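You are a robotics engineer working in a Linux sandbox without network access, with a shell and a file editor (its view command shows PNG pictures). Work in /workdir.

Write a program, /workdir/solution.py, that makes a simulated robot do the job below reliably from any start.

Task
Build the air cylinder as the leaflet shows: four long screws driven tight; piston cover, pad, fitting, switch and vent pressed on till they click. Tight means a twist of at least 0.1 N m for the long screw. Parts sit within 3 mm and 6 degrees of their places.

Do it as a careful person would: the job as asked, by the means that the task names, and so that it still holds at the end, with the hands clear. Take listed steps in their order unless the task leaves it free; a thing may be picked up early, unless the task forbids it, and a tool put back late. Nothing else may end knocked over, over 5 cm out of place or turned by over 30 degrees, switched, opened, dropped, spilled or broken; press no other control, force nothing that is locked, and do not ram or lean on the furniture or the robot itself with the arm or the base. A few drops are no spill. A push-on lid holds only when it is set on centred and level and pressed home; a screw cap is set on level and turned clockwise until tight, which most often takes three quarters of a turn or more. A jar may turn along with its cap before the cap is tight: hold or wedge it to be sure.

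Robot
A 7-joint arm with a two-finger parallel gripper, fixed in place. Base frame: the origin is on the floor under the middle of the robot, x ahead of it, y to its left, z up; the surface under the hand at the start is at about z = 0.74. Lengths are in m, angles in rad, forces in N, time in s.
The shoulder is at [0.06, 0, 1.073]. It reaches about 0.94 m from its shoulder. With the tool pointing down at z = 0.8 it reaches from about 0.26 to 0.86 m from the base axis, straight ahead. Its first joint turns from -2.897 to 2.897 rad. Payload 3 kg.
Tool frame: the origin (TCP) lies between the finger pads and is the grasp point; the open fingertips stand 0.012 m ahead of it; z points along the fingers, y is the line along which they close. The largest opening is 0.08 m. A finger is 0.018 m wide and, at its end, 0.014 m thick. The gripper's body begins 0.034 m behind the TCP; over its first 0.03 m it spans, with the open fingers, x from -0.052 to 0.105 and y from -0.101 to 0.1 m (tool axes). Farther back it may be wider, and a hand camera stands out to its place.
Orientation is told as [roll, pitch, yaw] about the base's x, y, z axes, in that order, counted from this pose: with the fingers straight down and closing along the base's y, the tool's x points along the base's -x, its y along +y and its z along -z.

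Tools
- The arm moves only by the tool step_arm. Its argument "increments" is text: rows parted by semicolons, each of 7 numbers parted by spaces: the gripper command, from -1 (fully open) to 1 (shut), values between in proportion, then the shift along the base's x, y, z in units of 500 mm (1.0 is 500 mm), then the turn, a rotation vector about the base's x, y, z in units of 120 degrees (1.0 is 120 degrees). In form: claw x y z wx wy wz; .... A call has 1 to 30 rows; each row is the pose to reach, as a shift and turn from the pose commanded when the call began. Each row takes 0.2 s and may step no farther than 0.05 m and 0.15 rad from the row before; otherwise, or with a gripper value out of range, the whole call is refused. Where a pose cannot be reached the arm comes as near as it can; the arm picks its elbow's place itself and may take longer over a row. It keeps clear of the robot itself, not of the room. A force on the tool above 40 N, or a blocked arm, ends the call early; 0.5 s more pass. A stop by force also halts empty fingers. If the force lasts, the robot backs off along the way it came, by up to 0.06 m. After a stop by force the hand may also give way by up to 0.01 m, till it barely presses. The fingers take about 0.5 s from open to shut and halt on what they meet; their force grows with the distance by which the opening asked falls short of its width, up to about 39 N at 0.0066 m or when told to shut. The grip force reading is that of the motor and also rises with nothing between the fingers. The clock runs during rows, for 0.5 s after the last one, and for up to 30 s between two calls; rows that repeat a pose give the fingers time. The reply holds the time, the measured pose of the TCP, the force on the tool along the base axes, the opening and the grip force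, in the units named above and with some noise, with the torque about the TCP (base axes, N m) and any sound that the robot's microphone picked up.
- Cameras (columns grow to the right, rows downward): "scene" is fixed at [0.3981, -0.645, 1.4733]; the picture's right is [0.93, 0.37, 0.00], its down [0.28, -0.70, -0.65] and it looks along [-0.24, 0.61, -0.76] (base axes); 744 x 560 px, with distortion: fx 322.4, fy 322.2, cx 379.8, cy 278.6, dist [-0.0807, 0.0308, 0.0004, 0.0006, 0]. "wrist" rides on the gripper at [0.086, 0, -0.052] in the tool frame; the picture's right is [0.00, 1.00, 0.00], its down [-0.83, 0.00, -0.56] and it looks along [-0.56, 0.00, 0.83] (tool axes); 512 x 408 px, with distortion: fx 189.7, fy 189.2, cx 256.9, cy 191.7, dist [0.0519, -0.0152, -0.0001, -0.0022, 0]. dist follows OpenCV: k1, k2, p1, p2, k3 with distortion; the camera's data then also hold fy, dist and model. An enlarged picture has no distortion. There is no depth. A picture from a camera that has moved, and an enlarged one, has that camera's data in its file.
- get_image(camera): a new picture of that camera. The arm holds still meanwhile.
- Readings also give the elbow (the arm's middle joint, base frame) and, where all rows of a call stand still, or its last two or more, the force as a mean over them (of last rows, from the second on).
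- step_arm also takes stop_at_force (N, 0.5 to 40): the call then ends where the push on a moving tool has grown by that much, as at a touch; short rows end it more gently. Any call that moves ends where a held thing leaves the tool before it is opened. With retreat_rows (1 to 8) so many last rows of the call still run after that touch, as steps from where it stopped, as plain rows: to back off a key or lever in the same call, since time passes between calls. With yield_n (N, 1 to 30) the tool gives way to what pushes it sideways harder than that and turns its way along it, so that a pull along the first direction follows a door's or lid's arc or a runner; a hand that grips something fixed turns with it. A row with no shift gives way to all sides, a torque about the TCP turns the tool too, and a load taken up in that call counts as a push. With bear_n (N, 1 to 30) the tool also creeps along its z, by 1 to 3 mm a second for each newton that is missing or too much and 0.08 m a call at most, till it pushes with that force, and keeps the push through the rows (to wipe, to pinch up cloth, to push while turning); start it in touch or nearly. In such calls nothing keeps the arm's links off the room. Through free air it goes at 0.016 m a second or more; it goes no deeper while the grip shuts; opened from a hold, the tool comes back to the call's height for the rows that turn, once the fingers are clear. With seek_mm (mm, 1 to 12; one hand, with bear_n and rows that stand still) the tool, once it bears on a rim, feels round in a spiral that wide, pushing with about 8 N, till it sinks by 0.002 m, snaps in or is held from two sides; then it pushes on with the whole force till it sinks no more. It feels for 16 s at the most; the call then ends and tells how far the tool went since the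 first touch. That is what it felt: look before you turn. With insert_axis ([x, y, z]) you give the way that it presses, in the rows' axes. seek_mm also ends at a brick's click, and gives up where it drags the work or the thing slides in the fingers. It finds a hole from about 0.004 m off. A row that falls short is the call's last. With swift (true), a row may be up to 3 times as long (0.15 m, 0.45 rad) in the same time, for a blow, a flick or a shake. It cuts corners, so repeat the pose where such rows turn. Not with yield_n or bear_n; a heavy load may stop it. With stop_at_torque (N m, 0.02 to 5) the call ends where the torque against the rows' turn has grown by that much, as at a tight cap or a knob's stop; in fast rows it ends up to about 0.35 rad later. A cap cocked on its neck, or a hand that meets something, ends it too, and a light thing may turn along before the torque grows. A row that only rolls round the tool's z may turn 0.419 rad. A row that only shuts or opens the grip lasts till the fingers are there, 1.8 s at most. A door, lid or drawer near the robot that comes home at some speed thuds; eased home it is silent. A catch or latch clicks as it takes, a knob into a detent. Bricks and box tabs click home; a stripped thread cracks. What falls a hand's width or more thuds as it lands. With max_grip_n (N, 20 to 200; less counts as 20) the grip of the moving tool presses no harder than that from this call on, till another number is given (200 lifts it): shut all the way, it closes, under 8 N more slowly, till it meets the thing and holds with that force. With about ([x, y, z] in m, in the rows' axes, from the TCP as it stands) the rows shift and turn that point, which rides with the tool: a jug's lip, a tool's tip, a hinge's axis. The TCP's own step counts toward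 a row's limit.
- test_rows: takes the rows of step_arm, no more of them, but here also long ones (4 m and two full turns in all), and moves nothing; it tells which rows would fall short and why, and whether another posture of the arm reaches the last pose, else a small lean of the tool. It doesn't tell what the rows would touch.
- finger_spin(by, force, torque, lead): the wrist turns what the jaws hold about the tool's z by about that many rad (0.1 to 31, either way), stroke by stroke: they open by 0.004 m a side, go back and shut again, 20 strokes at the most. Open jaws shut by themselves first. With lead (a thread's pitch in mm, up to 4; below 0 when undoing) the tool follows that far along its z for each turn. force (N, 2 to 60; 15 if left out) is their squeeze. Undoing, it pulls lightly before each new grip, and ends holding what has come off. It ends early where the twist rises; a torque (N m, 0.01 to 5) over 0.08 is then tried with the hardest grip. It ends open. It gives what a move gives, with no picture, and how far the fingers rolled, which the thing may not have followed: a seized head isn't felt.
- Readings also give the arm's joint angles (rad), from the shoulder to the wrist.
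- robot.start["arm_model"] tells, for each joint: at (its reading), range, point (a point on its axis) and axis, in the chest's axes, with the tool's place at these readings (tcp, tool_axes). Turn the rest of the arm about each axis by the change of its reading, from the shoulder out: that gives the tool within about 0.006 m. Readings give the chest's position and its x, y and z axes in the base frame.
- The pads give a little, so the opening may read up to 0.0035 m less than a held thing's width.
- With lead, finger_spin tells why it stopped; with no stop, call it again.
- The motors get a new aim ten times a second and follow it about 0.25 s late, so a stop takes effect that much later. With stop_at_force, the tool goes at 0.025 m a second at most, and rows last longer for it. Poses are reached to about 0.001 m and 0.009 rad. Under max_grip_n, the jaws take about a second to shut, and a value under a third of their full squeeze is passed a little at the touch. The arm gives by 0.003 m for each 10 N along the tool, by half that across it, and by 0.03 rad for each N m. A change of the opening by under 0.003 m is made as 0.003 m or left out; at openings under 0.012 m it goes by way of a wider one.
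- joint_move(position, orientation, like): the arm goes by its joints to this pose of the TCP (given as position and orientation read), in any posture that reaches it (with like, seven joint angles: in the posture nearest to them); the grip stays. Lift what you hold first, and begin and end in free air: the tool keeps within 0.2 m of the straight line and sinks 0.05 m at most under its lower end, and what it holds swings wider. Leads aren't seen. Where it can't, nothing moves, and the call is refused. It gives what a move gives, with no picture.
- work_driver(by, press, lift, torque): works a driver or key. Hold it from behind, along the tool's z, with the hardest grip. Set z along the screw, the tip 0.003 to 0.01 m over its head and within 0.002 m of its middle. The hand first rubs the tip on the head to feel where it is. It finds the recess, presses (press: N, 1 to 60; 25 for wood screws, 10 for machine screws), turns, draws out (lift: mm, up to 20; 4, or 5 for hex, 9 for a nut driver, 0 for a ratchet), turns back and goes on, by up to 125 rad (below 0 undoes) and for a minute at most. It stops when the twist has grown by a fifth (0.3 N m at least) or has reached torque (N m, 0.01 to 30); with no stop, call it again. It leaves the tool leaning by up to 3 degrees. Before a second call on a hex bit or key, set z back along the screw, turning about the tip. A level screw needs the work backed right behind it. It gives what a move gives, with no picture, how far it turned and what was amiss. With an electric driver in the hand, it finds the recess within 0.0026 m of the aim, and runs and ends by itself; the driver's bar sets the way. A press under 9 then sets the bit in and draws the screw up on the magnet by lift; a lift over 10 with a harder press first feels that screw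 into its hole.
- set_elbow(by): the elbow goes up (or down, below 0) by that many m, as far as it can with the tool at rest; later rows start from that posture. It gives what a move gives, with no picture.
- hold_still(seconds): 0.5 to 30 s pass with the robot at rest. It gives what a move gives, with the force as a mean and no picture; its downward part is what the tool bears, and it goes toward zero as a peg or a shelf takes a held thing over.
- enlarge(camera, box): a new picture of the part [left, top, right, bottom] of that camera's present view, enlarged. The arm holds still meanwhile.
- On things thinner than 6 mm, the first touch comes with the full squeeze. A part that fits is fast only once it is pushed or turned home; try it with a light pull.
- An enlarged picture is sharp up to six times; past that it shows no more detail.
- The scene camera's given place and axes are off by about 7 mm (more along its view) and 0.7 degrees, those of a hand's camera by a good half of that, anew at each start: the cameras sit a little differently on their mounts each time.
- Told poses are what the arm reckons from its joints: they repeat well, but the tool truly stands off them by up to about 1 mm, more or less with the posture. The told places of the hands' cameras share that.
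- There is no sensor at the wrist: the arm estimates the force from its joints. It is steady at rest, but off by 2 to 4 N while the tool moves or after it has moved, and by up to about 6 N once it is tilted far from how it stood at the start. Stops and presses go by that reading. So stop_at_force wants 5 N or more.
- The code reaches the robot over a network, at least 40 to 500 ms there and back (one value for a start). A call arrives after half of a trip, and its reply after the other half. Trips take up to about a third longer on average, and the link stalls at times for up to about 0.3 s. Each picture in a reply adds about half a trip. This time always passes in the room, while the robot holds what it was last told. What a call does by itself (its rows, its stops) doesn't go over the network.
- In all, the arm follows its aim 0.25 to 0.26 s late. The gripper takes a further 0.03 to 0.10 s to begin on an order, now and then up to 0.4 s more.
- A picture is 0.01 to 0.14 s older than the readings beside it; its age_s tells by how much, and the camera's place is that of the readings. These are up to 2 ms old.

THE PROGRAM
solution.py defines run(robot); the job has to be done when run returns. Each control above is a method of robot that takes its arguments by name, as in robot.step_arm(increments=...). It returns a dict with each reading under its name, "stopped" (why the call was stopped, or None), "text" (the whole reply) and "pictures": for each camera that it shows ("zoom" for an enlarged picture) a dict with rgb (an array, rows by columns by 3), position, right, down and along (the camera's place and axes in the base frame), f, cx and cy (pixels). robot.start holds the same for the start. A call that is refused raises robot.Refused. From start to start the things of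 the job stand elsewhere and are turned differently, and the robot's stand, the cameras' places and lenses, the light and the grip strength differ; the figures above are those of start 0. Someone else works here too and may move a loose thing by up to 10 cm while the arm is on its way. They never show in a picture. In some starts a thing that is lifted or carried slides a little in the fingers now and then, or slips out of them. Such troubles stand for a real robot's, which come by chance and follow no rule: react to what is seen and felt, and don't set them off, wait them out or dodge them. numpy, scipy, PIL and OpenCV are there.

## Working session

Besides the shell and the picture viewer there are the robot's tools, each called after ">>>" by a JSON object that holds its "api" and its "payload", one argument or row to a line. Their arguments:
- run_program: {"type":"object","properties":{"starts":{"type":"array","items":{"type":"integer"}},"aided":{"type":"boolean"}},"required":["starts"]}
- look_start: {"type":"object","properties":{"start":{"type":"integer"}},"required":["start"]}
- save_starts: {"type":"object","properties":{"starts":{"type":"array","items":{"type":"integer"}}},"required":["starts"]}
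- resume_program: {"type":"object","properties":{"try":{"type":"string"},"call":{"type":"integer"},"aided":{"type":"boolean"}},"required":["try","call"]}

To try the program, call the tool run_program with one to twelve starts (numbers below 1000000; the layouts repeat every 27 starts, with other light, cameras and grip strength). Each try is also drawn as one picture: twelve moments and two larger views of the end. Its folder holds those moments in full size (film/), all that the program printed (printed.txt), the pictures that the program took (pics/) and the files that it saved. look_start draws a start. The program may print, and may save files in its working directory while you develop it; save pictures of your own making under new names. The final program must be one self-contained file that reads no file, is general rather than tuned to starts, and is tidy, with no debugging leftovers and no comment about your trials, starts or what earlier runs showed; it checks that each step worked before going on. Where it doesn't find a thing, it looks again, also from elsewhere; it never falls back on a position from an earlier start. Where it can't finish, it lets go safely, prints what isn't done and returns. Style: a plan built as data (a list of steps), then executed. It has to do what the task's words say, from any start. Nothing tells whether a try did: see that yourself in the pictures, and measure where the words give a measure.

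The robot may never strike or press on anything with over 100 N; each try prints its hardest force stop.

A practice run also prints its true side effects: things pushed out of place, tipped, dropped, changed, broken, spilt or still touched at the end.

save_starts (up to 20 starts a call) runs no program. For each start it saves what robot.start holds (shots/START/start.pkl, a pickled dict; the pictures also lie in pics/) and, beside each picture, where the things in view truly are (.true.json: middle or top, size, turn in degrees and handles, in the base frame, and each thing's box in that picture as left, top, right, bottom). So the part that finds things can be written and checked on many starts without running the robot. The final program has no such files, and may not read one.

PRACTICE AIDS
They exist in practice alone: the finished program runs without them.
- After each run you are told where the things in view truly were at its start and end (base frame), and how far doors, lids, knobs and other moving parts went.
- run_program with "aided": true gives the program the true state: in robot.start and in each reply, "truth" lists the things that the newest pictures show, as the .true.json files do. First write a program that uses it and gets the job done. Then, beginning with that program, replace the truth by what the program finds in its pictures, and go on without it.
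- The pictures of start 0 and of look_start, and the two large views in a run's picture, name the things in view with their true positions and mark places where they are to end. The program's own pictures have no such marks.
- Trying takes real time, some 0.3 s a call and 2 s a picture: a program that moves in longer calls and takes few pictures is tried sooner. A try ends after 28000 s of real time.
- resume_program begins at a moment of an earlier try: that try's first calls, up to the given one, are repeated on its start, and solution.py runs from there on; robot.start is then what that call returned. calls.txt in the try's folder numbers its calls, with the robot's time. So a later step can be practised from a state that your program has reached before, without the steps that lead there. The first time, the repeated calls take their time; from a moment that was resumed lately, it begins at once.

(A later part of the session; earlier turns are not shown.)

```bash
cd /workdir; cat dev/src/40_sight.py dev/src/45_finding.py
```

```text
# ---------------------------------------------------------------- pictures

# Mean and spread of each paint, as colours_of gives them, less the colour of the bench.
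PAINTS = {
    "bench": ((0.0, 0.0, -0.1), (0.04, 0.04, 0.55)),
    "wood": ((0.38, -0.5, 0.0), (0.07, 0.11, 0.55)),
    "paper": ((0.19, -0.2, 0.25), (0.05, 0.06, 0.5)),
    "grey": ((0.13, -0.13, -0.05), (0.045, 0.045, 0.5)),
    "steel": ((0.16, -0.15, 0.05), (0.06, 0.06, 0.5)),
    "white": ((0.18, -0.19, 0.4), (0.05, 0.05, 0.3)),
    "black": ((0.11, -0.09, -1.05), (0.1, 0.1, 0.38)),
    "blue": ((-0.2, 0.32, -0.25), (0.14, 0.11, 0.4)),
    "brown": ((0.28, -0.18, -0.45), (0.08, 0.07, 0.3)),
    "yellow": ((0.3, -0.85, 0.15), (0.1, 0.25, 0.4)),
    "brass": ((0.31, -0.65, -0.05), (0.1, 0.26, 0.6)),
    "ochre": ((0.39, -0.56, -0.4), (0.1, 0.22, 0.3)),
    "green": ((-0.3, -0.45, -0.1), (0.14, 0.18, 0.4)),
    "red": ((0.85, -0.38, -0.5), (0.25, 0.14, 0.5)),
    "scarlet": ((1.13, -0.25, -0.7), (0.17, 0.08, 0.5)),
    "lemon": ((0.44, -1.4, 0.0), (0.1, 0.3, 0.5)),
    "orange": ((0.68, -0.62, -0.2), (0.18, 0.15, 0.4)),
}


def colours_of(rgb):
    """Redness, blueness and brightness, as logarithms."""
    r, g, b = cv2.split(np.log(cv2.GaussianBlur(rgb.astype(np.float32), (0, 0), 0.7) + 8))
    return np.dstack([r - g, b - g, g])


def bench_colour(rgb):
    colours = colours_of(rgb)
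    blue = colours[..., 1] - colours[..., 0]
    return np.median(colours[blue > np.percentile(blue, 85) - 0.12], 0)


class View:
    """An undistorted wrist picture, with the poses of the camera that took it and of the tool."""

    def __init__(self, picture, camera, tool, opening, bench):
        self.rgb = np.asarray(picture["rgb"])
        self.f, self.centre = picture["f"], np.array([picture["cx"], picture["cy"]]) - 0.5
        self.size = np.array(self.rgb.shape[1::-1])
        self.camera, self.tool, self.bench = camera, tool, bench
        self.hand = Thing(hand_kind(round(opening / MM)), tool)
        self.tones = np.log(self.rgb.astype(np.float32) + 16)
        self.ridge_maps, self.paint_maps = {}, {}

    def project(self, points):
        """Pixels of points in the camera's frame."""
        return self.centre + self.f * points[..., :2] / np.maximum(points[..., 2:], 1e-3)

    def pixels(self, points):
        return self.project(apply(inverse(self.camera), points))

    def within(self, pixels, margin=0):
        return ((pixels >= margin) & (pixels <= self.size - 1 - margin)).all(-1)

    def shows(self, points, screens=()):
        """Which points are in the picture and not behind the hand or the screening things."""
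        seen = self.within(self.pixels(points), 4)
        for thing in [self.hand, *screens]:
            seen[seen] = ~thing.hides(points[seen], self.camera[:3, 3])
        return seen

    @cached_property
    def clear(self):
        """1 where the hand leaves the picture free, else 0."""
        grid = np.stack(np.meshgrid(*(np.arange(0, n, 4) for n in self.size)), -1)
        rays = np.dstack([(grid - self.centre) / self.f, np.ones(grid.shape[:2])]).reshape(-1, 3)
        hidden = self.hand.hides(apply(self.camera, rays), self.camera[:3, 3]).reshape(grid.shape[:2])
        return cv2.resize(cv2.erode(1 - hidden.astype(np.float32), np.ones((3, 3))), tuple(self.size))

    def beside(self, things):
        """The same view, in which what the things account for counts as not seen."""
        view = copy(self)
        view.clear = self.clear.copy()
        for thing in things:
            points = apply(inverse(self.camera), thing.skin)
            for paint in np.unique(thing.kind.shape.paints):
                pixels = self.project(points[(thing.kind.shape.paints == paint) & (points[:, 2] > 0.02)])
                if self.within(pixels).any():
                    outline = cv2.fillConvexPoly(0 * self.clear, cv2.convexHull(pixels.round().astype(np.int32)), 1)
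                    matching = np.minimum(1, 2 * self.likeness(paint)) * cv2.dilate(outline, np.ones((3, 3)))
                    view.clear *= 1 - cv2.dilate(matching, np.ones((3, 3)))
        return view

    def likeness(self, paint):
        """How like a paint each pixel is, from 0 to 1."""
        if paint not in self.paint_maps:
            mean, spread = np.array(PAINTS[paint], np.float32)
            unlike = (((colours_of(self.rgb) - self.bench - mean) / spread) ** 2).sum(2)
            self.paint_maps[paint] = (1 / (1 + (unlike / 4) ** 2)).astype(np.float32)
        return self.paint_maps[paint]

    def ridges(self, blur):
        """Edge strength (0 to 1) as a vector at twice the angle of the edge's normal."""
        if blur not in self.ridge_maps:
            soft = cv2.GaussianBlur(self.tones, (0, 0), max(1.0, blur / 2))
            gx, gy = (cv2.Sobel(soft, cv2.CV_32F, 1 - k, k, scale=max(1.0, blur / 2) / 8) for k in (0, 1))
            xx, yy, xy = (gx * gx).mean(2), (gy * gy).mean(2), (gx * gy).mean(2)
            floor = max(0.02 ** 2, 6 * float(np.median(xx + yy)))
            ridge = np.dstack([xx - yy, 2 * xy]) / (xx + yy + floor)[..., None]
            self.ridge_maps[blur] = cv2.GaussianBlur(ridge, (0, 0), blur / 2)
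        return self.ridge_maps[blur]


def sample(image, pixels):
    """The image's values at an array of pixels, whose last axis is (column, row)."""
    return cv2.remap(image, pixels.astype(np.float32), None, cv2.INTER_LINEAR, borderMode=cv2.BORDER_REPLICATE)


@dataclass
class Sighting:
    """A shape in a view: place(x) is its pose for the unknowns x; screens are things that may hide it."""
    view: View
    shape: Shape
    place: object
    screens: list = field(default_factory=list)

    def edges(self, x, count):
        """Visible edge points: their pixels, normals and motion with the unknowns."""
        t, view = self.place(x), self.view
        eye = apply(inverse(t), view.camera[:3, 3])
        step = max(self.shape.radius / count, 2.5 * length(eye - self.shape.centre) / view.f)
        points, ways = self.shape.edges(eye, step)
        seen = view.shows(apply(t, points), self.screens)
        points, ways = points[seen], ways[seen]
        pixels = view.pixels(apply(t, points))
        along = unit(view.pixels(apply(t, points + ways * 1e-4)) - pixels)
        motion = np.stack([(view.pixels(apply(self.place(x + 1e-5 * d), points)) - pixels) / 1e-5
                           for d in np.eye(len(x))], -1)
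        return pixels, along[:, ::-1] * [1, -1], motion


def search_edges(sightings, x, spread, rng):
    """The unknowns near x at which most model edges lie on picture edges: a
    random search that narrows down, on ever sharper pictures."""
    edges = [s.edges(x, 10) for s in sightings]
    motion = np.concatenate([m for _, _, m in edges]) * spread
    if len(motion) < 10:
        return x
    reach = np.sqrt((motion ** 2).sum((1, 2)).mean())
    tries = rng.normal(size=(1500, len(x)))
    scatter = np.minimum(1, 1 / (np.sqrt((motion ** 2).sum(1).mean(0)) + 1e-9))
    for blur in [b for b in (12, 8, 5, 3, 2) if b <= max(reach / 3, 2)][-4:] + [2]:
        score = np.zeros(len(tries))
        for sighting, (pixels, normal, moves) in zip(sightings, edges):
            if len(pixels):
                ridge = sample(sighting.view.ridges(blur), pixels + np.tensordot(tries * spread, moves, (1, 2)))
                double = np.stack([normal[:, 0] ** 2 - normal[:, 1] ** 2, 2 * normal[:, 0] * normal[:, 1]], 1)
                score += ridge.reshape(len(tries), -1) @ double.ravel()
        score = score / len(motion) - 0.004 * (tries ** 2).sum(1)
        best = tries[np.argsort(-score)[:40]]
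        jitter = rng.normal(size=(600, len(x))) * np.minimum(0.6, scatter * blur * 0.6)
        tries = np.vstack([best, best[(rng.random(600) ** 2 * 40).astype(int)] + jitter])
    return x + best[0] * spread


def nearest_edges(view, pixels, normal, width):
    """For each point: how far along its normal the likeliest picture edge lies, and its weight."""
    steps = np.arange(-np.ceil(2.5 * width) - 2, np.ceil(2.5 * width) + 2.1, 0.5)
    across = pixels[:, None] + steps[:, None] * normal[:, None]
    along = normal[:, None, ::-1] * [1, -1]
    profile = sum(sample(view.tones, across + k * along) for k in (-1.5, -0.5, 0.5, 1.5)) / 4
    slope = np.sqrt(((profile[:, 3:] - profile[:, :-3]) ** 2).mean(2)) / 1.5
    slope = (slope[:, 1:] + slope[:, :-1]) / 2
    before, here, after = slope[:, :-2], slope[:, 1:-1], slope[:, 2:]
    offset = steps[3:-3] + 0.25 * (before - after) / np.minimum(before - 2 * here + after, -1e-9)
    strength = np.where((here > before) & (here >= after), here ** 2 / (here ** 2 + 0.025 ** 2), 0)
    pick = (np.arange(len(pixels)), (strength * np.exp(-0.5 * (offset / width) ** 2)).argmax(1))
    return np.where(strength[pick] > 0, offset[pick], 0), strength[pick]


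def fit_edges(sightings, spread, search=True):
    """Finds the unknowns (0 +- spread) that lay the shapes' edges on the pictures'.
    Returns them with the share of the model's edges that the pictures bear out."""
    spread = np.asarray(spread, float)
    x = np.zeros(len(spread))
    if search:
        x = search_edges(sightings, x, spread, np.random.default_rng(0))
    support = 0.0
    for width in (2.5, 2.0, 1.5, 1.2, 1.0):
        rows, offsets, weights = [], [], []
        for sighting in sightings:
            pixels, normal, motion = sighting.edges(x, 25)
            if len(pixels):
                offset, weight = nearest_edges(sighting.view, pixels, normal, width)
                rows.append((motion * normal[..., None]).sum(1) * spread)
                offsets.append(offset)
                weights.append(weight)
        if not rows:
            return x, 0.0
        rows, offsets, weights = np.vstack(rows), np.concatenate(offsets), np.concatenate(weights)
        step = np.zeros(len(x))
        for _ in range(4):
            trust = weights / (1 + ((offsets - rows @ step) / width) ** 2) ** 2
            gain = rows.T * trust * 0.1
            step = np.linalg.solve(gain @ rows + np.eye(len(x)), gain @ offsets - x / spread)
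        x = x + step * spread
        support = float(trust.sum() / (len(trust) + 8))
    return x, support


def measure(thing, views, spread, screens=(), pivot=None):
    """The thing where the views show it, within a spread (shift and turn) of where it is
    thought to be; and the share of its edges that they bear out."""
    pivot = thing.centre if pivot is None else pivot
    sightings = [Sighting(view, thing.kind.shape, lambda x: nudged(thing.pose, x, pivot),
                          in_line(screens, thing, view)) for view in views]
    x, support = fit_edges(sightings, spread)
    return Thing(thing.kind, nudged(thing.pose, x, pivot)), support


def in_line(things, target, view):
    """Those of the things that may stand between a view's camera and the target."""
    way = unit(target.centre - view.camera[:3, 3])
    return [thing for thing in things if length(np.cross(thing.centre - target.centre, way))
            < thing.kind.shape.radius + target.kind.shape.radius + 10 * MM]



# ---------------------------------------------------------------- finding things by their paints

@lru_cache
def probes(kind):
    """Points on a kind's skin, by paint, and points just off it, where its paints should not show."""
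    shape, rng = kind.shape, np.random.default_rng(0)
    gap, count = 6 * MM + 0.015 * shape.radius, int(120 + 2e4 * shape.radius ** 2)
    on = {str(paint): rng.permutation(shape.skin[shape.paints == paint])[:count] for paint in np.unique(shape.paints)}
    corners = np.vstack([shape.edges(shape.centre + way, 2 * MM)[0] for way in [*np.eye(3), *-np.eye(3)]])
    around = corners[rng.integers(len(corners), size=4000)] + gap * unit(rng.normal(size=(4000, 3)))
    return on, around[shape.distance(around) > 0.7 * gap][:count + 150]


def paint_score(on, around):
    """High only where each paint shows on the thing and none of them around it."""
    return np.sqrt(np.exp(np.mean([np.log(mean + 0.03) for mean in on], 0)) * np.maximum(1 - around, 0))


class PaintTest:
    """Tells how well the colours in some views bear out poses near that of a thing."""

    def __init__(self, thing, views, screens):
        on, around = probes(thing.kind)
        self.groups = [([paint], []) for paint in on] + [(list(on), [])]
        for view in views:
            eye, near = view.camera[:3, 3], in_line(screens, thing, view)
            for (_, group), points in zip(self.groups, [*on.values(), around]):
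                far = apply(thing.pose, points)
                if points is around:
                    far = eye + (far - eye) * (eye[2] - BENCH_Z) / np.maximum(eye[2] - far[:, 2:], 0.02)
                seen = ~thing.hides(far, eye) & view.shows(far, near)
                if seen.any():
                    group.append((view, points[seen]))

    def scores(self, poses):
        means = []
        for paints, group in self.groups:
            total, count = np.zeros(len(poses)), 8
            for view, points in group:
                seen = inverse(view.camera) @ np.array(poses)
                pixels = view.project(points @ seen[:, :3, :3].transpose(0, 2, 1) + seen[:, None, :3, 3])
                weight = sample(view.clear, pixels)
                total += (weight * np.max([sample(view.likeness(paint), pixels) for paint in paints], 0)).sum(1)
                count = count + 0.7 * weight.sum(1) + 0.3 * len(points)
            means.append(total / count)
        return paint_score(means[:-1], means[-1])


def slide_to_fit(thing, views, screens):
    """The thing slid and turned on the bench till its paints fit best."""
    rng, radius = np.random.default_rng(0), thing.kind.shape.radius
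    scale = 2 * MM + 0.12 * radius
    while scale > 0.7 * MM:
        moves = rng.normal(size=(120, 6)) * scale * np.array([1, 1, 0, 0, 0, 1 / radius])
        poses = [thing.pose] + [nudged(thing.pose, move, thing.centre) for move in moves]
        thing = Thing(thing.kind, poses[PaintTest(thing, views, screens).scores(poses).argmax()])
        scale *= 0.65
    return thing


class Sweep:
    """The paints in some views, laid on level grids about a pose on the bench."""
    CELL, LEVEL = 2.5 * MM, 6 * MM

    def __init__(self, views, middle, reach, known=()):
        self.views, self.known, self.layers = [view.beside(known) for view in views], known, {}
        self.count = np.ceil(2 * np.array(reach) / self.CELL).astype(int)
        self.corner = middle @ pose([-reach[0], -reach[1], 0])

    def layer(self, paint, level):
        """The mean likeness to a paint over the views; for paint None, how many views there are."""
        if (paint, level) not in self.layers:
            total = 0
            for view in self.views:
                t = inverse(view.camera) @ shifted(self.corner, UP * level * self.LEVEL)
                lens = np.array([[view.f, 0, view.centre[0]], [0, view.f, view.centre[1]], [0, 0, 1]])
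                image = view.clear * (view.likeness(paint) if paint else 1)
                total = total + cv2.warpPerspective(image, lens @ (t[:3, [0, 1, 3]] * [self.CELL, self.CELL, 1]),
                                                    tuple(self.count), flags=cv2.INTER_LINEAR | cv2.WARP_INVERSE_MAP)
            self.layers[paint, level] = (total + 0.01) / (self.layer(None, level) + 0.1) if paint else total
        return self.layers[paint, level]

    @cached_property
    def bench(self):
        """1 on the grid within the bench's outline and a little beyond, else 0."""
        blue = cv2.morphologyEx((self.layer("bench", 0) > 0.4).astype(np.uint8), cv2.MORPH_OPEN, np.ones((5, 5)))
        outlines = cv2.findContours(blue, cv2.RETR_EXTERNAL, cv2.CHAIN_APPROX_SIMPLE)[0]
        large = [outline for outline in outlines if cv2.contourArea(outline) > 0.002 / self.CELL ** 2]
        within = cv2.fillConvexPoly(0 * blue, cv2.convexHull(np.vstack(large)), 1) if large else 0 * blue
        return cv2.dilate(within, np.ones((7, 7)))

    def on_bench(self, point):
        column, row = np.clip(apply(inverse(self.corner), point)[:2] / self.CELL, 0, self.count - 1).astype(int)
        return self.bench[row, column] > 0

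    def mean_over(self, paints, points, stride):
        """For each place on the grid: the paints' mean likeness at points that are counted from it."""
        nx, ny = self.count
        total = np.zeros((ny, nx), np.float32)[::stride, ::stride].copy()
        for x, y, level in np.round(points / [self.CELL, self.CELL, self.LEVEL]).astype(int):
            for paint in paints:
                part = self.layer(paint, level)[max(y, y % stride)::stride, max(x, x % stride)::stride]
                room = total[max(0, -(y // stride)):, max(0, -(x // stride)):]
                rows, columns = np.minimum(part.shape, room.shape)
                room[:rows, :columns] += part[:rows, :columns]
        return total / max(len(points), 1)

    def guesses(self, kind):
        """The places where a thing of a kind may be, by its paints alone; the likeliest first."""
        on, around = probes(kind)
        peaks = []
        for rest in kind.rests:
            rest = shifted(rest, -flat(apply(rest, kind.shape.centre)))
            ground = apply(rest, around)
            ground = ground[(ground[:, 2] > 0) & ~Thing(kind, rest).hides(ground - UP, UP * 9)]
            groups = [([paint], apply(rest, points[:60 // len(on)])) for paint, points in on.items()]
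            groups.append((list(on), ground[:30]))
            extent = np.linalg.norm(apply(rest, kind.shape.skin)[:, :2], axis=1).max()
            stride = max(1, round(extent / 12 / self.CELL))
            margin = 1 + 2 * int(max(0, extent - 0.1) / self.CELL)
            within = cv2.erode(self.bench, np.ones((margin, margin)))[::stride, ::stride]
            folds = kind.folds if rest[2, 2] > 0.9 else 1
            for yaw in np.arange(0, 2 * np.pi / folds, np.clip(8 * MM / extent, 0.1, 0.3)) if folds else [0]:
                spin = pose(rot=turn(UP * yaw))
                means = [self.mean_over(paints, apply(spin, points), stride) for paints, points in groups]
                score = paint_score(means[:-1], means[-1]) * within
                tops = (score >= cv2.dilate(score, np.ones((7, 7)))) & (score > 0.35)
                peaks += [(score[row, column], np.array([column, row, 0]) * stride * self.CELL, spin @ rest)
                          for row, column in np.argwhere(tops)]
        peaks.sort(key=lambda peak: -peak[0])
        return (Thing(kind, self.corner @ shifted(rest, place)) for _, place, rest in peaks[:1500])

    def spots(self, kinds, count):
        """Where on the bench the paints of the kinds show most, apart from the known things."""
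        paints = {paint for kind in kinds for paint in probes(kind)[0]}
        showing = np.max([self.layer(paint, 1) for paint in paints], 0) * cv2.erode(self.bench, np.ones((15, 15)))
        showing = cv2.GaussianBlur(showing, (0, 0), 2.5)
        for _ in range(count):
            _, most, _, cell = cv2.minMaxLoc(showing)
            if most > 0.2:
                yield apply(self.corner, np.r_[cell, 0] * self.CELL)
            cv2.circle(showing, cell, int(0.07 / self.CELL), 0, -1)


def alike(a, b):
    """Whether two poses of a thing lie so near that fitting leads from one to the other."""
    axis = 0 if a.kind.folds else 2
    agree = a.pose[:3, axis] @ b.pose[:3, axis]
    return (length(a.centre - b.centre) < 6 * MM + 0.5 * a.kind.shape.radius
            and (abs(agree) if a.kind.folds == 2 else agree) > 0.8)


def clash(a, b):
    """Whether two things would take up the same room."""
    if length(a.centre - b.centre) > a.kind.shape.radius + b.kind.shape.radius:
        return False
    a, b = sorted([a, b], key=lambda thing: thing.kind.shape.radius)
    return (b.distance(a.skin[::3]) < 0).mean() > 0.3


def resting_spread(kind, shift):
    return [shift, shift, kind.rise, kind.lean, kind.lean, min(0.15, 1.5 * shift / kind.shape.radius)]


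def verified(thing, views, spread, screens):
    """A thing measured in some views, as (score, thing): how well edges and paints bear it out."""
    thing, support = measure(thing, views, spread, screens)
    return support * PaintTest(thing, views, screens).scores([thing.pose])[0], thing


def findings(kind, sweep, count=3):
    """The likeliest places of things of a kind beside the known ones, each as (score, thing)."""
    guesses, known = [], sweep.known
    for guess in sweep.guesses(kind):
        if not any(alike(guess, other) for other in guesses) and not any(clash(guess, other) for other in known):
            guesses.append(guess)
            if len(guesses) == 3 * count:
                break
    slid = []
    for guess in guesses:
        views = [view for view in sweep.views if view.shows(guess.skin[::7]).mean() > 0.15]
        guess = slide_to_fit(guess, views, known)
        if sweep.on_bench(guess.centre):
            slid.append((PaintTest(guess, views, known).scores([guess.pose])[0], guess, views))
    found = []
    for _, guess, views in sorted(slid, key=lambda entry: -entry[0])[:count]:
        found.append(verified(guess, views, resting_spread(kind, 2.5 * MM), known))
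    return sorted(found, key=lambda finding: -finding[0])


def identify(kinds, views, middle, reach, known, least):
    """The things of the listed kinds that the views show beside the known ones, within a reach
    of a pose. Where two kinds fit the same spot, the better fit takes it."""
    wanted, found = list(kinds), []
    for _ in range(2):
        sweep = Sweep(views, middle, reach, known + found)
        options = [finding for kind in dict.fromkeys(wanted) for finding in findings(kind, sweep, 2 + wanted.count(kind))]
        for score, thing in sorted(options, key=lambda option: -option[0]):
            if score > least and thing.kind in wanted and not any(clash(thing, other) for other in known + found):
                wanted.remove(thing.kind)
                found.append(thing)
                thing.score = score
    return found


def contents(rack, views):
    """The things that belong to a piece of furniture, the way round that fits the views."""
    ways = [[Thing(kind, rack.pose @ spin @ place) for kind, place in FURNITURE[rack.kind]]
            for spin in rack.kind.likenesses()]
    return max(ways, key=lambda things: sum(PaintTest(thing, views, [rack]).scores([thing.pose])[0] for thing in things))
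```

```bash
cd /workdir; cat dev/src/50_arm.py dev/src/60_room.py
```

```text
# ---------------------------------------------------------------- the arm

class Chain:
    """The arm's kinematics."""

    def __init__(self, start):
        model = start["arm_model"]
        chest = pose(start["chest position"], np.array(start["chest axes"]).T)
        self.at = np.array(model["at"])
        self.low, self.high = np.array(model["range"]).T + [[0.04], [-0.04]]
        self.low[3] = 0.55
        self.points = apply(chest, model["point"])
        self.axes = unit(np.array(model["axis"]) @ chest[:3, :3].T)
        self.tool = chest @ pose(model["tcp"], Rotation.from_matrix(np.array(model["tool_axes"]).T).as_matrix())
        self.shoulder = self.points[0]

    def forward(self, q):
        """The tool's pose, and each joint's point and axis."""
        rot, shift = np.eye(3), np.zeros(3)
        points, axes = np.empty((7, 3)), np.empty((7, 3))
        for k in range(7):
            points[k], axes[k] = rot @ self.points[k] + shift, rot @ self.axes[k]
            rot = rot @ turn(self.axes[k] * (q[k] - self.at[k]))
            shift = points[k] - rot @ self.points[k]
        return pose(shift, rot) @ self.tool, points, axes

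    def balls(self, q):
        """Balls that hold the wrist and the forearm: their centres and radii."""
        _, points, axes = self.forward(q)
        wrist, fore, side, motor = points[4], axes[4], axes[5], points[6] - 0.107 * axes[6]
        balls = [(motor, 0.052), (motor - 0.04 * axes[6], 0.052), ((motor + wrist) / 2, 0.055), (wrist, 0.062),
                 (wrist + 0.07 * side, 0.062), (wrist + 0.08 * side - 0.08 * fore, 0.05),
                 (wrist + 0.06 * side - 0.16 * fore, 0.05), (wrist - 0.25 * fore, 0.075), (points[3], 0.1)]
        return np.array([centre for centre, _ in balls]), np.array([radius for _, radius in balls])

    def strain(self, q):
        """How awkward a posture is: joints near their ends, the elbow or wrist swung out."""
        share = (2 * q - self.low - self.high) / (self.high - self.low)
        return (share ** 8).sum(-1) + 0.15 * q[..., 2] ** 2 + 0.03 * q[..., 4] ** 2

    def solve(self, goal, q, relax=False):
        """The posture near q with the tool at goal, or None. With relax it eases the strain, too."""
        q = np.array(q, float)
        for k in range(50):
            tool, points, axes = self.forward(q)
            error = np.r_[goal[:3, 3] - tool[:3, 3], 0.3 * rotvec_of(goal[:3, :3] @ tool[:3, :3].T)]
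            easing = relax and k < 25
            if length(error) < 2e-4 and not easing:
                return q
            jacobian = np.hstack([np.cross(axes, tool[:3, 3] - points), 0.3 * axes]).T
            pull = -0.3 * (self.strain(q + 1e-4 * np.eye(7)) - self.strain(q)) / 1e-4 if easing else np.zeros(7)
            for _ in range(2):
                step = pull + jacobian.T @ np.linalg.solve(jacobian @ jacobian.T + 1e-4 * np.eye(6),
                                                           error - jacobian @ pull)
                stuck = ((q <= self.low) & (step < 0)) | ((q >= self.high) & (step > 0))
                if not stuck.any():
                    break
                jacobian[:, stuck], pull[stuck] = 0, 0
            q = np.clip(q + step / max(1, np.abs(step).max() / 0.4), self.low, self.high)
        return None

    def postures(self, goal):
        """Postures with the tool at goal, the easiest first."""
        if length(goal[:3, 3] - 0.21 * goal[:3, 2] - self.shoulder) > 0.81:
            return []
        found = []
        for roll in (0.0,) if goal[2, 2] < -0.9 else (0.0, -1.4, 1.4):
            seed = np.array([heading(goal[:3, 3] - 0.2 * goal[:3, 2] - self.shoulder), 0.3, 0, 1.9, roll, 1.0, 0])
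            tool = self.forward(seed)[0]
            across = tool[:3, :3].T @ turn_between(goal[:3, 2], tool[:3, 2]) @ goal[:3, 0]
            middle = (self.low[6] + self.high[6]) / 2
            seed[6] = np.clip(middle + wrap(heading(across) - middle), self.low[6], self.high[6])
            q = self.solve(goal, seed, relax=True)
            if q is not None and all(length(q - other) > 0.3 for other in found):
                found.append(q)
        return sorted(found, key=self.strain)


class Arm:
    """Moves the tool and keeps the latest readings."""

    def __init__(self, robot):
        self.robot = robot
        self.chain = Chain(robot.start)
        self.claw = -1.0
        self.offset = np.zeros(3)
        self.read(robot.start)

    def read(self, reply):
        rot = Rotation.from_euler("xyz", reply["orientation"]).as_matrix() @ TOOL_DOWN
        self.tool = pose(reply["position"] - self.offset, rot)
        self.joints = np.array(reply["joint angles"])
        self.opening = reply["gripper_width"]
        self.force = np.array(reply["ft_force"])
        self.stopped = reply.get("stopped")
        self.text = reply.get("text", "")

    def rows(self, steps, **options):
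        """One call of step_arm; the steps are shifts and turns from the pose at its start."""
        scaled = np.array(steps) / np.repeat([0.5, 120 * DEG], 3)
        text = "; ".join(" ".join(f"{value:.6f}" for value in [self.claw, *row]) for row in scaled)
        self.read(self.robot.step_arm(increments=text, **options))

    def move(self, *goals, speed=0.23, **options):
        """Goes straight from goal to goal. Returns whether it got there without a stop."""
        path = [self.tool]
        for goal in goals:
            start = path[-1]
            count = max(length(goal[:3, 3] - start[:3, 3]) / (0.2 * speed),
                        length(rotvec_of(goal[:3, :3] @ start[:3, :3].T)) / 0.13)
            path += [blend(start, goal, share) for share in np.linspace(0, 1, int(count) + 2)[1:]]
        for first in range(1, len(path), 30):
            self.rows([np.r_[t[:3, 3] - self.tool[:3, 3], rotvec_of(t[:3, :3] @ self.tool[:3, :3].T)]
                       for t in path[first:first + 30]], **options)
            if self.stopped:
                return False
        return True

    def swing(self, goal, joints):
        """Goes to a pose by the joints or, if the robot refuses that, by rows along the same way."""
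        angles = Rotation.from_matrix(goal[:3, :3] @ TOOL_DOWN).as_euler("xyz")
        try:
            self.read(self.robot.joint_move(position=goal[:3, 3].tolist(), orientation=angles.tolist(),
                                            like=joints.tolist()))
        except self.robot.Refused:
            self.move(*[self.chain.forward(q)[0] for q in np.linspace(self.joints, joints, 6)[1:]])
        return not self.stopped

    def aim_fingers(self, opening):
        """Sets the opening that the fingers take with the next move."""
        self.claw = 1 - 2 * min(opening, WIDE_OPEN) / WIDE_OPEN

    def fingers(self, opening):
        self.aim_fingers(opening)
        self.rows([np.zeros(6)])


def told_pose(picture):
    axes = np.stack([picture["right"], picture["down"], picture["along"]], 1)
    return pose(picture["position"], Rotation.from_matrix(axes).as_matrix())


class Camera:
    """The wrist camera."""
    PITCH = 34.16 * DEG
    AXES = turn(-EY * PITCH) @ turn(UP * np.pi / 2)

    def __init__(self, arm):
        self.arm = arm
        self.lens = arm.robot.start["pictures"]["wrist"]
        self.told_mount = pose(apply(inverse(arm.tool), self.lens["position"]), self.AXES)
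        self.error = pose()         # where the camera truly is, seen from where it is told to be
        self.bench = None
        self.pairs = []             # readings of the tool, each with the camera's told pose

    @property
    def mount(self):
        return self.told_mount @ self.error

    def box(self, points):
        """The part of the picture that holds the points."""
        lens = self.lens
        size = np.array(lens["rgb"].shape[1::-1])
        seen = apply(inverse(self.arm.tool @ self.mount), points)
        rays = np.clip(seen[:, :2] / np.maximum(seen[:, 2:], 1e-3), -1.3, 1.3)
        matrix = np.array([[lens["f"], 0, lens["cx"]], [0, lens.get("fy", lens["f"]), lens["cy"]], [0, 0, 1]])
        pixels = cv2.projectPoints(np.c_[rays, np.ones(len(rays))], np.zeros(3), np.zeros(3), matrix,
                                   np.array(lens.get("dist", np.zeros(5)), float))[0][:, 0]
        low, high = np.clip([pixels.min(0), pixels.max(0)], 0, size)
        half = size / 2 * np.clip(((high - low) / size).max(), 1 / 6, 1)
        middle = np.clip((low + high) / 2, half, size - half)
        return [int(round(value)) for value in [*(middle - half), *(middle + half)]]

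    def look(self, points, margin=10 * MM):
        """An enlarged view of the points and a margin about them."""
        points = np.vstack([np.atleast_2d(points) + margin * way for way in [*np.eye(3), *-np.eye(3)]])
        picture = self.arm.robot.enlarge(camera="wrist", box=self.box(points))["pictures"]["zoom"]
        told = told_pose(picture)
        self.pairs.append((self.arm.tool, told))
        if self.bench is None:
            self.bench = bench_colour(picture["rgb"])
        return View(picture, told @ self.error, told @ inverse(self.told_mount), self.arm.opening, self.bench)

    def facing(self, place, target, yaw):
        """The tool's pose at which the camera stands at a place and sees the target clear of the fingers."""
        rot = turn_between(-UP, target - place) @ tool_axes(yaw, self.PITCH - 14 * DEG)
        return pose(place - rot @ self.mount[:3, 3], rot)

    def calibrate(self, sightings):
        """Finds how the camera truly sits from several (view, fixture as measured in it). Returns the fixture."""
        points = FIXTURE.shape.skin[::40]
        first = sightings[0][1]

        def misfit(x):
            error, fixture = nudged(pose(), x[:6]), nudged(first.pose, x[6:])
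            gaps = [view.project(apply(inverse(view.camera @ error) @ fixture, points))
                    - view.pixels(apply(seen.pose, points)) for view, seen in sightings]
            level = np.r_[(fixture[2, 3] - BENCH_Z) / MM, fixture[:2, 2] / 0.002]
            return np.r_[np.ravel(gaps) * 2 / len(points) ** 0.5, x[:3] / (6 * MM), x[3:6] / 0.008, level]

        x = least_squares(misfit, np.zeros(12), x_scale=MM).x
        self.error = nudged(pose(), x[:6])
        self.match_readings()
        return Thing(FIXTURE, nudged(first.pose, x[6:]))

    def match_readings(self):
        """Tells the camera's place on the tool from the level offset that the tool's readings have."""
        rows = np.vstack([np.c_[told[:3, :3] @ self.AXES.T, -np.eye(3)[:, :2]] for _, told in self.pairs])
        x = np.linalg.lstsq(rows, np.ravel([told[:3, 3] - tool[:3, 3] for tool, told in self.pairs]), rcond=None)[0]
        self.told_mount, self.arm.offset = pose(x[:3], self.AXES), np.r_[x[3:], 0]
        self.arm.tool = shifted(self.arm.tool, -self.arm.offset)

# ---------------------------------------------------------------- keeping clear

@lru_cache
def hand_boxes(opening_mm):
    """The hand's boxes in the tool's frame: centres, half sizes, and which of them are fingers."""
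    fingers = fingers_shape(opening_mm).solids
    boxes = [*fingers, *PALM.solids, *WRIST.solids]
    return (np.array([box.centre for box in boxes]), np.array([box.half for box in boxes]),
            np.arange(len(boxes)) < len(fingers))


def hand_lowest(tool, opening):
    """The height of the lowest corner of each of the hand's boxes."""
    centres, halves, _ = hand_boxes(round(opening / MM))
    return apply(tool, centres)[:, 2] - halves @ np.abs(tool[2, :3])


def lift_needed(tool, opening, points, margin):
    """How far above a pose the hand has to stop, as it comes straight down, to keep a margin from the
    points (its body keeps 2 mm more) and to clear the bench. Zero if it gets there."""
    centres, halves, is_finger = hand_boxes(round(opening / MM))
    lift = max(0.0, (BENCH_Z + np.where(is_finger, 1, 5) * MM - hand_lowest(tool, opening)).max() - 1e-6)
    halves = halves + margin + 2 * MM * ~is_finger[:, None]
    middles, spans = apply(tool, centres), halves @ np.abs(tool[:3, :3].T)
    x, y, z = points[points[:, 2] > (middles - spans)[:, 2].min()].T
    box, point = np.nonzero((z > (middles - spans)[:, 2:]) & (np.abs(x - middles[:, :1]) < spans[:, :1])
                            & (np.abs(y - middles[:, 1:2]) < spans[:, 1:2]))
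    local = (np.stack([x[point], y[point], z[point]], 1) - middles[box]) @ tool[:3, :3]
    enter, leave = box_crossing(local, -tool[2, :3], halves[box])
    return leave[leave > enter].max(initial=lift)


def tops(points, cell=3 * MM):
    """Of the points that stand one above the other, the highest."""
    points = points[np.argsort(-points[:, 2])]
    return points[np.unique(np.round(points[:, :2] / cell) @ [1, 10000], return_index=True)[1]]


def arm_room(chain, joints, points):
    """How far the wrist and the forearm stay from the bench and the points."""
    centres, radii = chain.balls(joints)
    room = (centres[:, 2] - radii).min() - BENCH_Z
    gaps = points[points[:, 2] > BENCH_Z + room - 0.05, None] - centres
    gaps[..., 2] = np.minimum(gaps[..., 2], 0)
    return (np.linalg.norm(gaps, axis=-1) - radii).min(initial=room)


def around(points, place, radius):
    return points[np.linalg.norm(points[:, :2] - place[:2], axis=1) < radius]


class Pilot:
    """Takes the hand, and what it holds, from place to place above the things on the bench."""
    CRUISE = 0.2

    def __init__(self, arm, things):
        self.arm, self.chain, self.things = arm, arm.chain, things
        self.load = None            # the held thing, with its pose in the tool's frame

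    def obstacles(self, *without):
        return tops(np.vstack([np.empty((0, 3))] + [thing.skin for thing in self.things if thing not in without]))

    def load_skin(self, tool):
        return apply(tool, self.load.skin[::5]) if self.load else np.empty((0, 3))

    def raised(self, tool, height):
        lowest = min(hand_lowest(tool, self.arm.opening).min(), self.load_skin(tool)[:, 2].min(initial=9))
        return shifted(tool, UP * max(0.0, BENCH_Z + height - lowest))

    def swing_is_clear(self, start, end, points):
        for joints in np.linspace(start, end, int(np.abs(end - start).max() / 0.04) + 2):
            tool = self.chain.forward(joints)[0]
            load = self.load_skin(tool)
            lowest = min(hand_lowest(tool, WIDE_OPEN).min(), load[:, 2].min(initial=9))
            near = around(points, tool[:3, 3], 0.3)
            if (lowest < BENCH_Z + self.CRUISE - 0.03 or arm_room(self.chain, joints, points) < 0.02
                    or lift_needed(tool, self.arm.opening, near, 0.015) > 0
                    or (len(load) and len(near) and cKDTree(load).query(near)[0].min() < 0.02)):
                return False
        return True

    def legs(self, start, end):
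        """The swing between two postures, cut into legs that keep near a straight line."""
        path = np.array([self.chain.forward(joints)[0][:3, 3] for joints in np.linspace(start, end, 9)])
        if (np.linalg.norm(path - np.linspace(path[0], path[-1], 9), axis=1).max() < 0.15
                and path[:, 2].min() > min(path[0, 2], path[-1, 2]) - 0.035):
            return [end]
        return self.legs(start, (start + end) / 2) + self.legs((start + end) / 2, end)

    def route(self, goal, joints):
        """The lowest clear way to a pose: where to rise to, and the postures to swing through."""
        points = self.obstacles()
        points = points[points[:, 2] > BENCH_Z + self.CRUISE - 0.06]
        start, end = self.arm.joints, joints
        for height in np.arange(self.CRUISE, 0.5, 0.025):
            higher = self.chain.solve(self.raised(self.arm.tool, height), start)
            start = start if higher is None else higher
            higher = self.chain.solve(self.raised(goal, height), end)
            end = end if higher is None else higher
            if self.swing_is_clear(start, end, points):
                return self.chain.forward(start)[0], self.legs(start, end)
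        raise Trouble("there is no clear way for the arm")

    def travel(self, goal, joints=None):
        """Up, across and straight down to a pose."""
        if joints is None:
            joints = next(iter(self.chain.postures(goal)), None)
            if joints is None:
                raise Trouble("the place is out of reach")
        top, legs = self.route(goal, joints)
        arrived = top[2, 3] < self.arm.tool[2, 3] + 3 * MM or self.arm.move(top)
        for leg in legs:
            arrived = arrived and self.arm.swing(self.chain.forward(leg)[0], leg)
        if arrived and self.arm.tool[2, 3] > goal[2, 3] + 3 * MM:
            arrived = self.arm.move(goal)
        if not arrived:
            raise Trouble(f"the arm was stopped on its way ({self.arm.stopped})")
```

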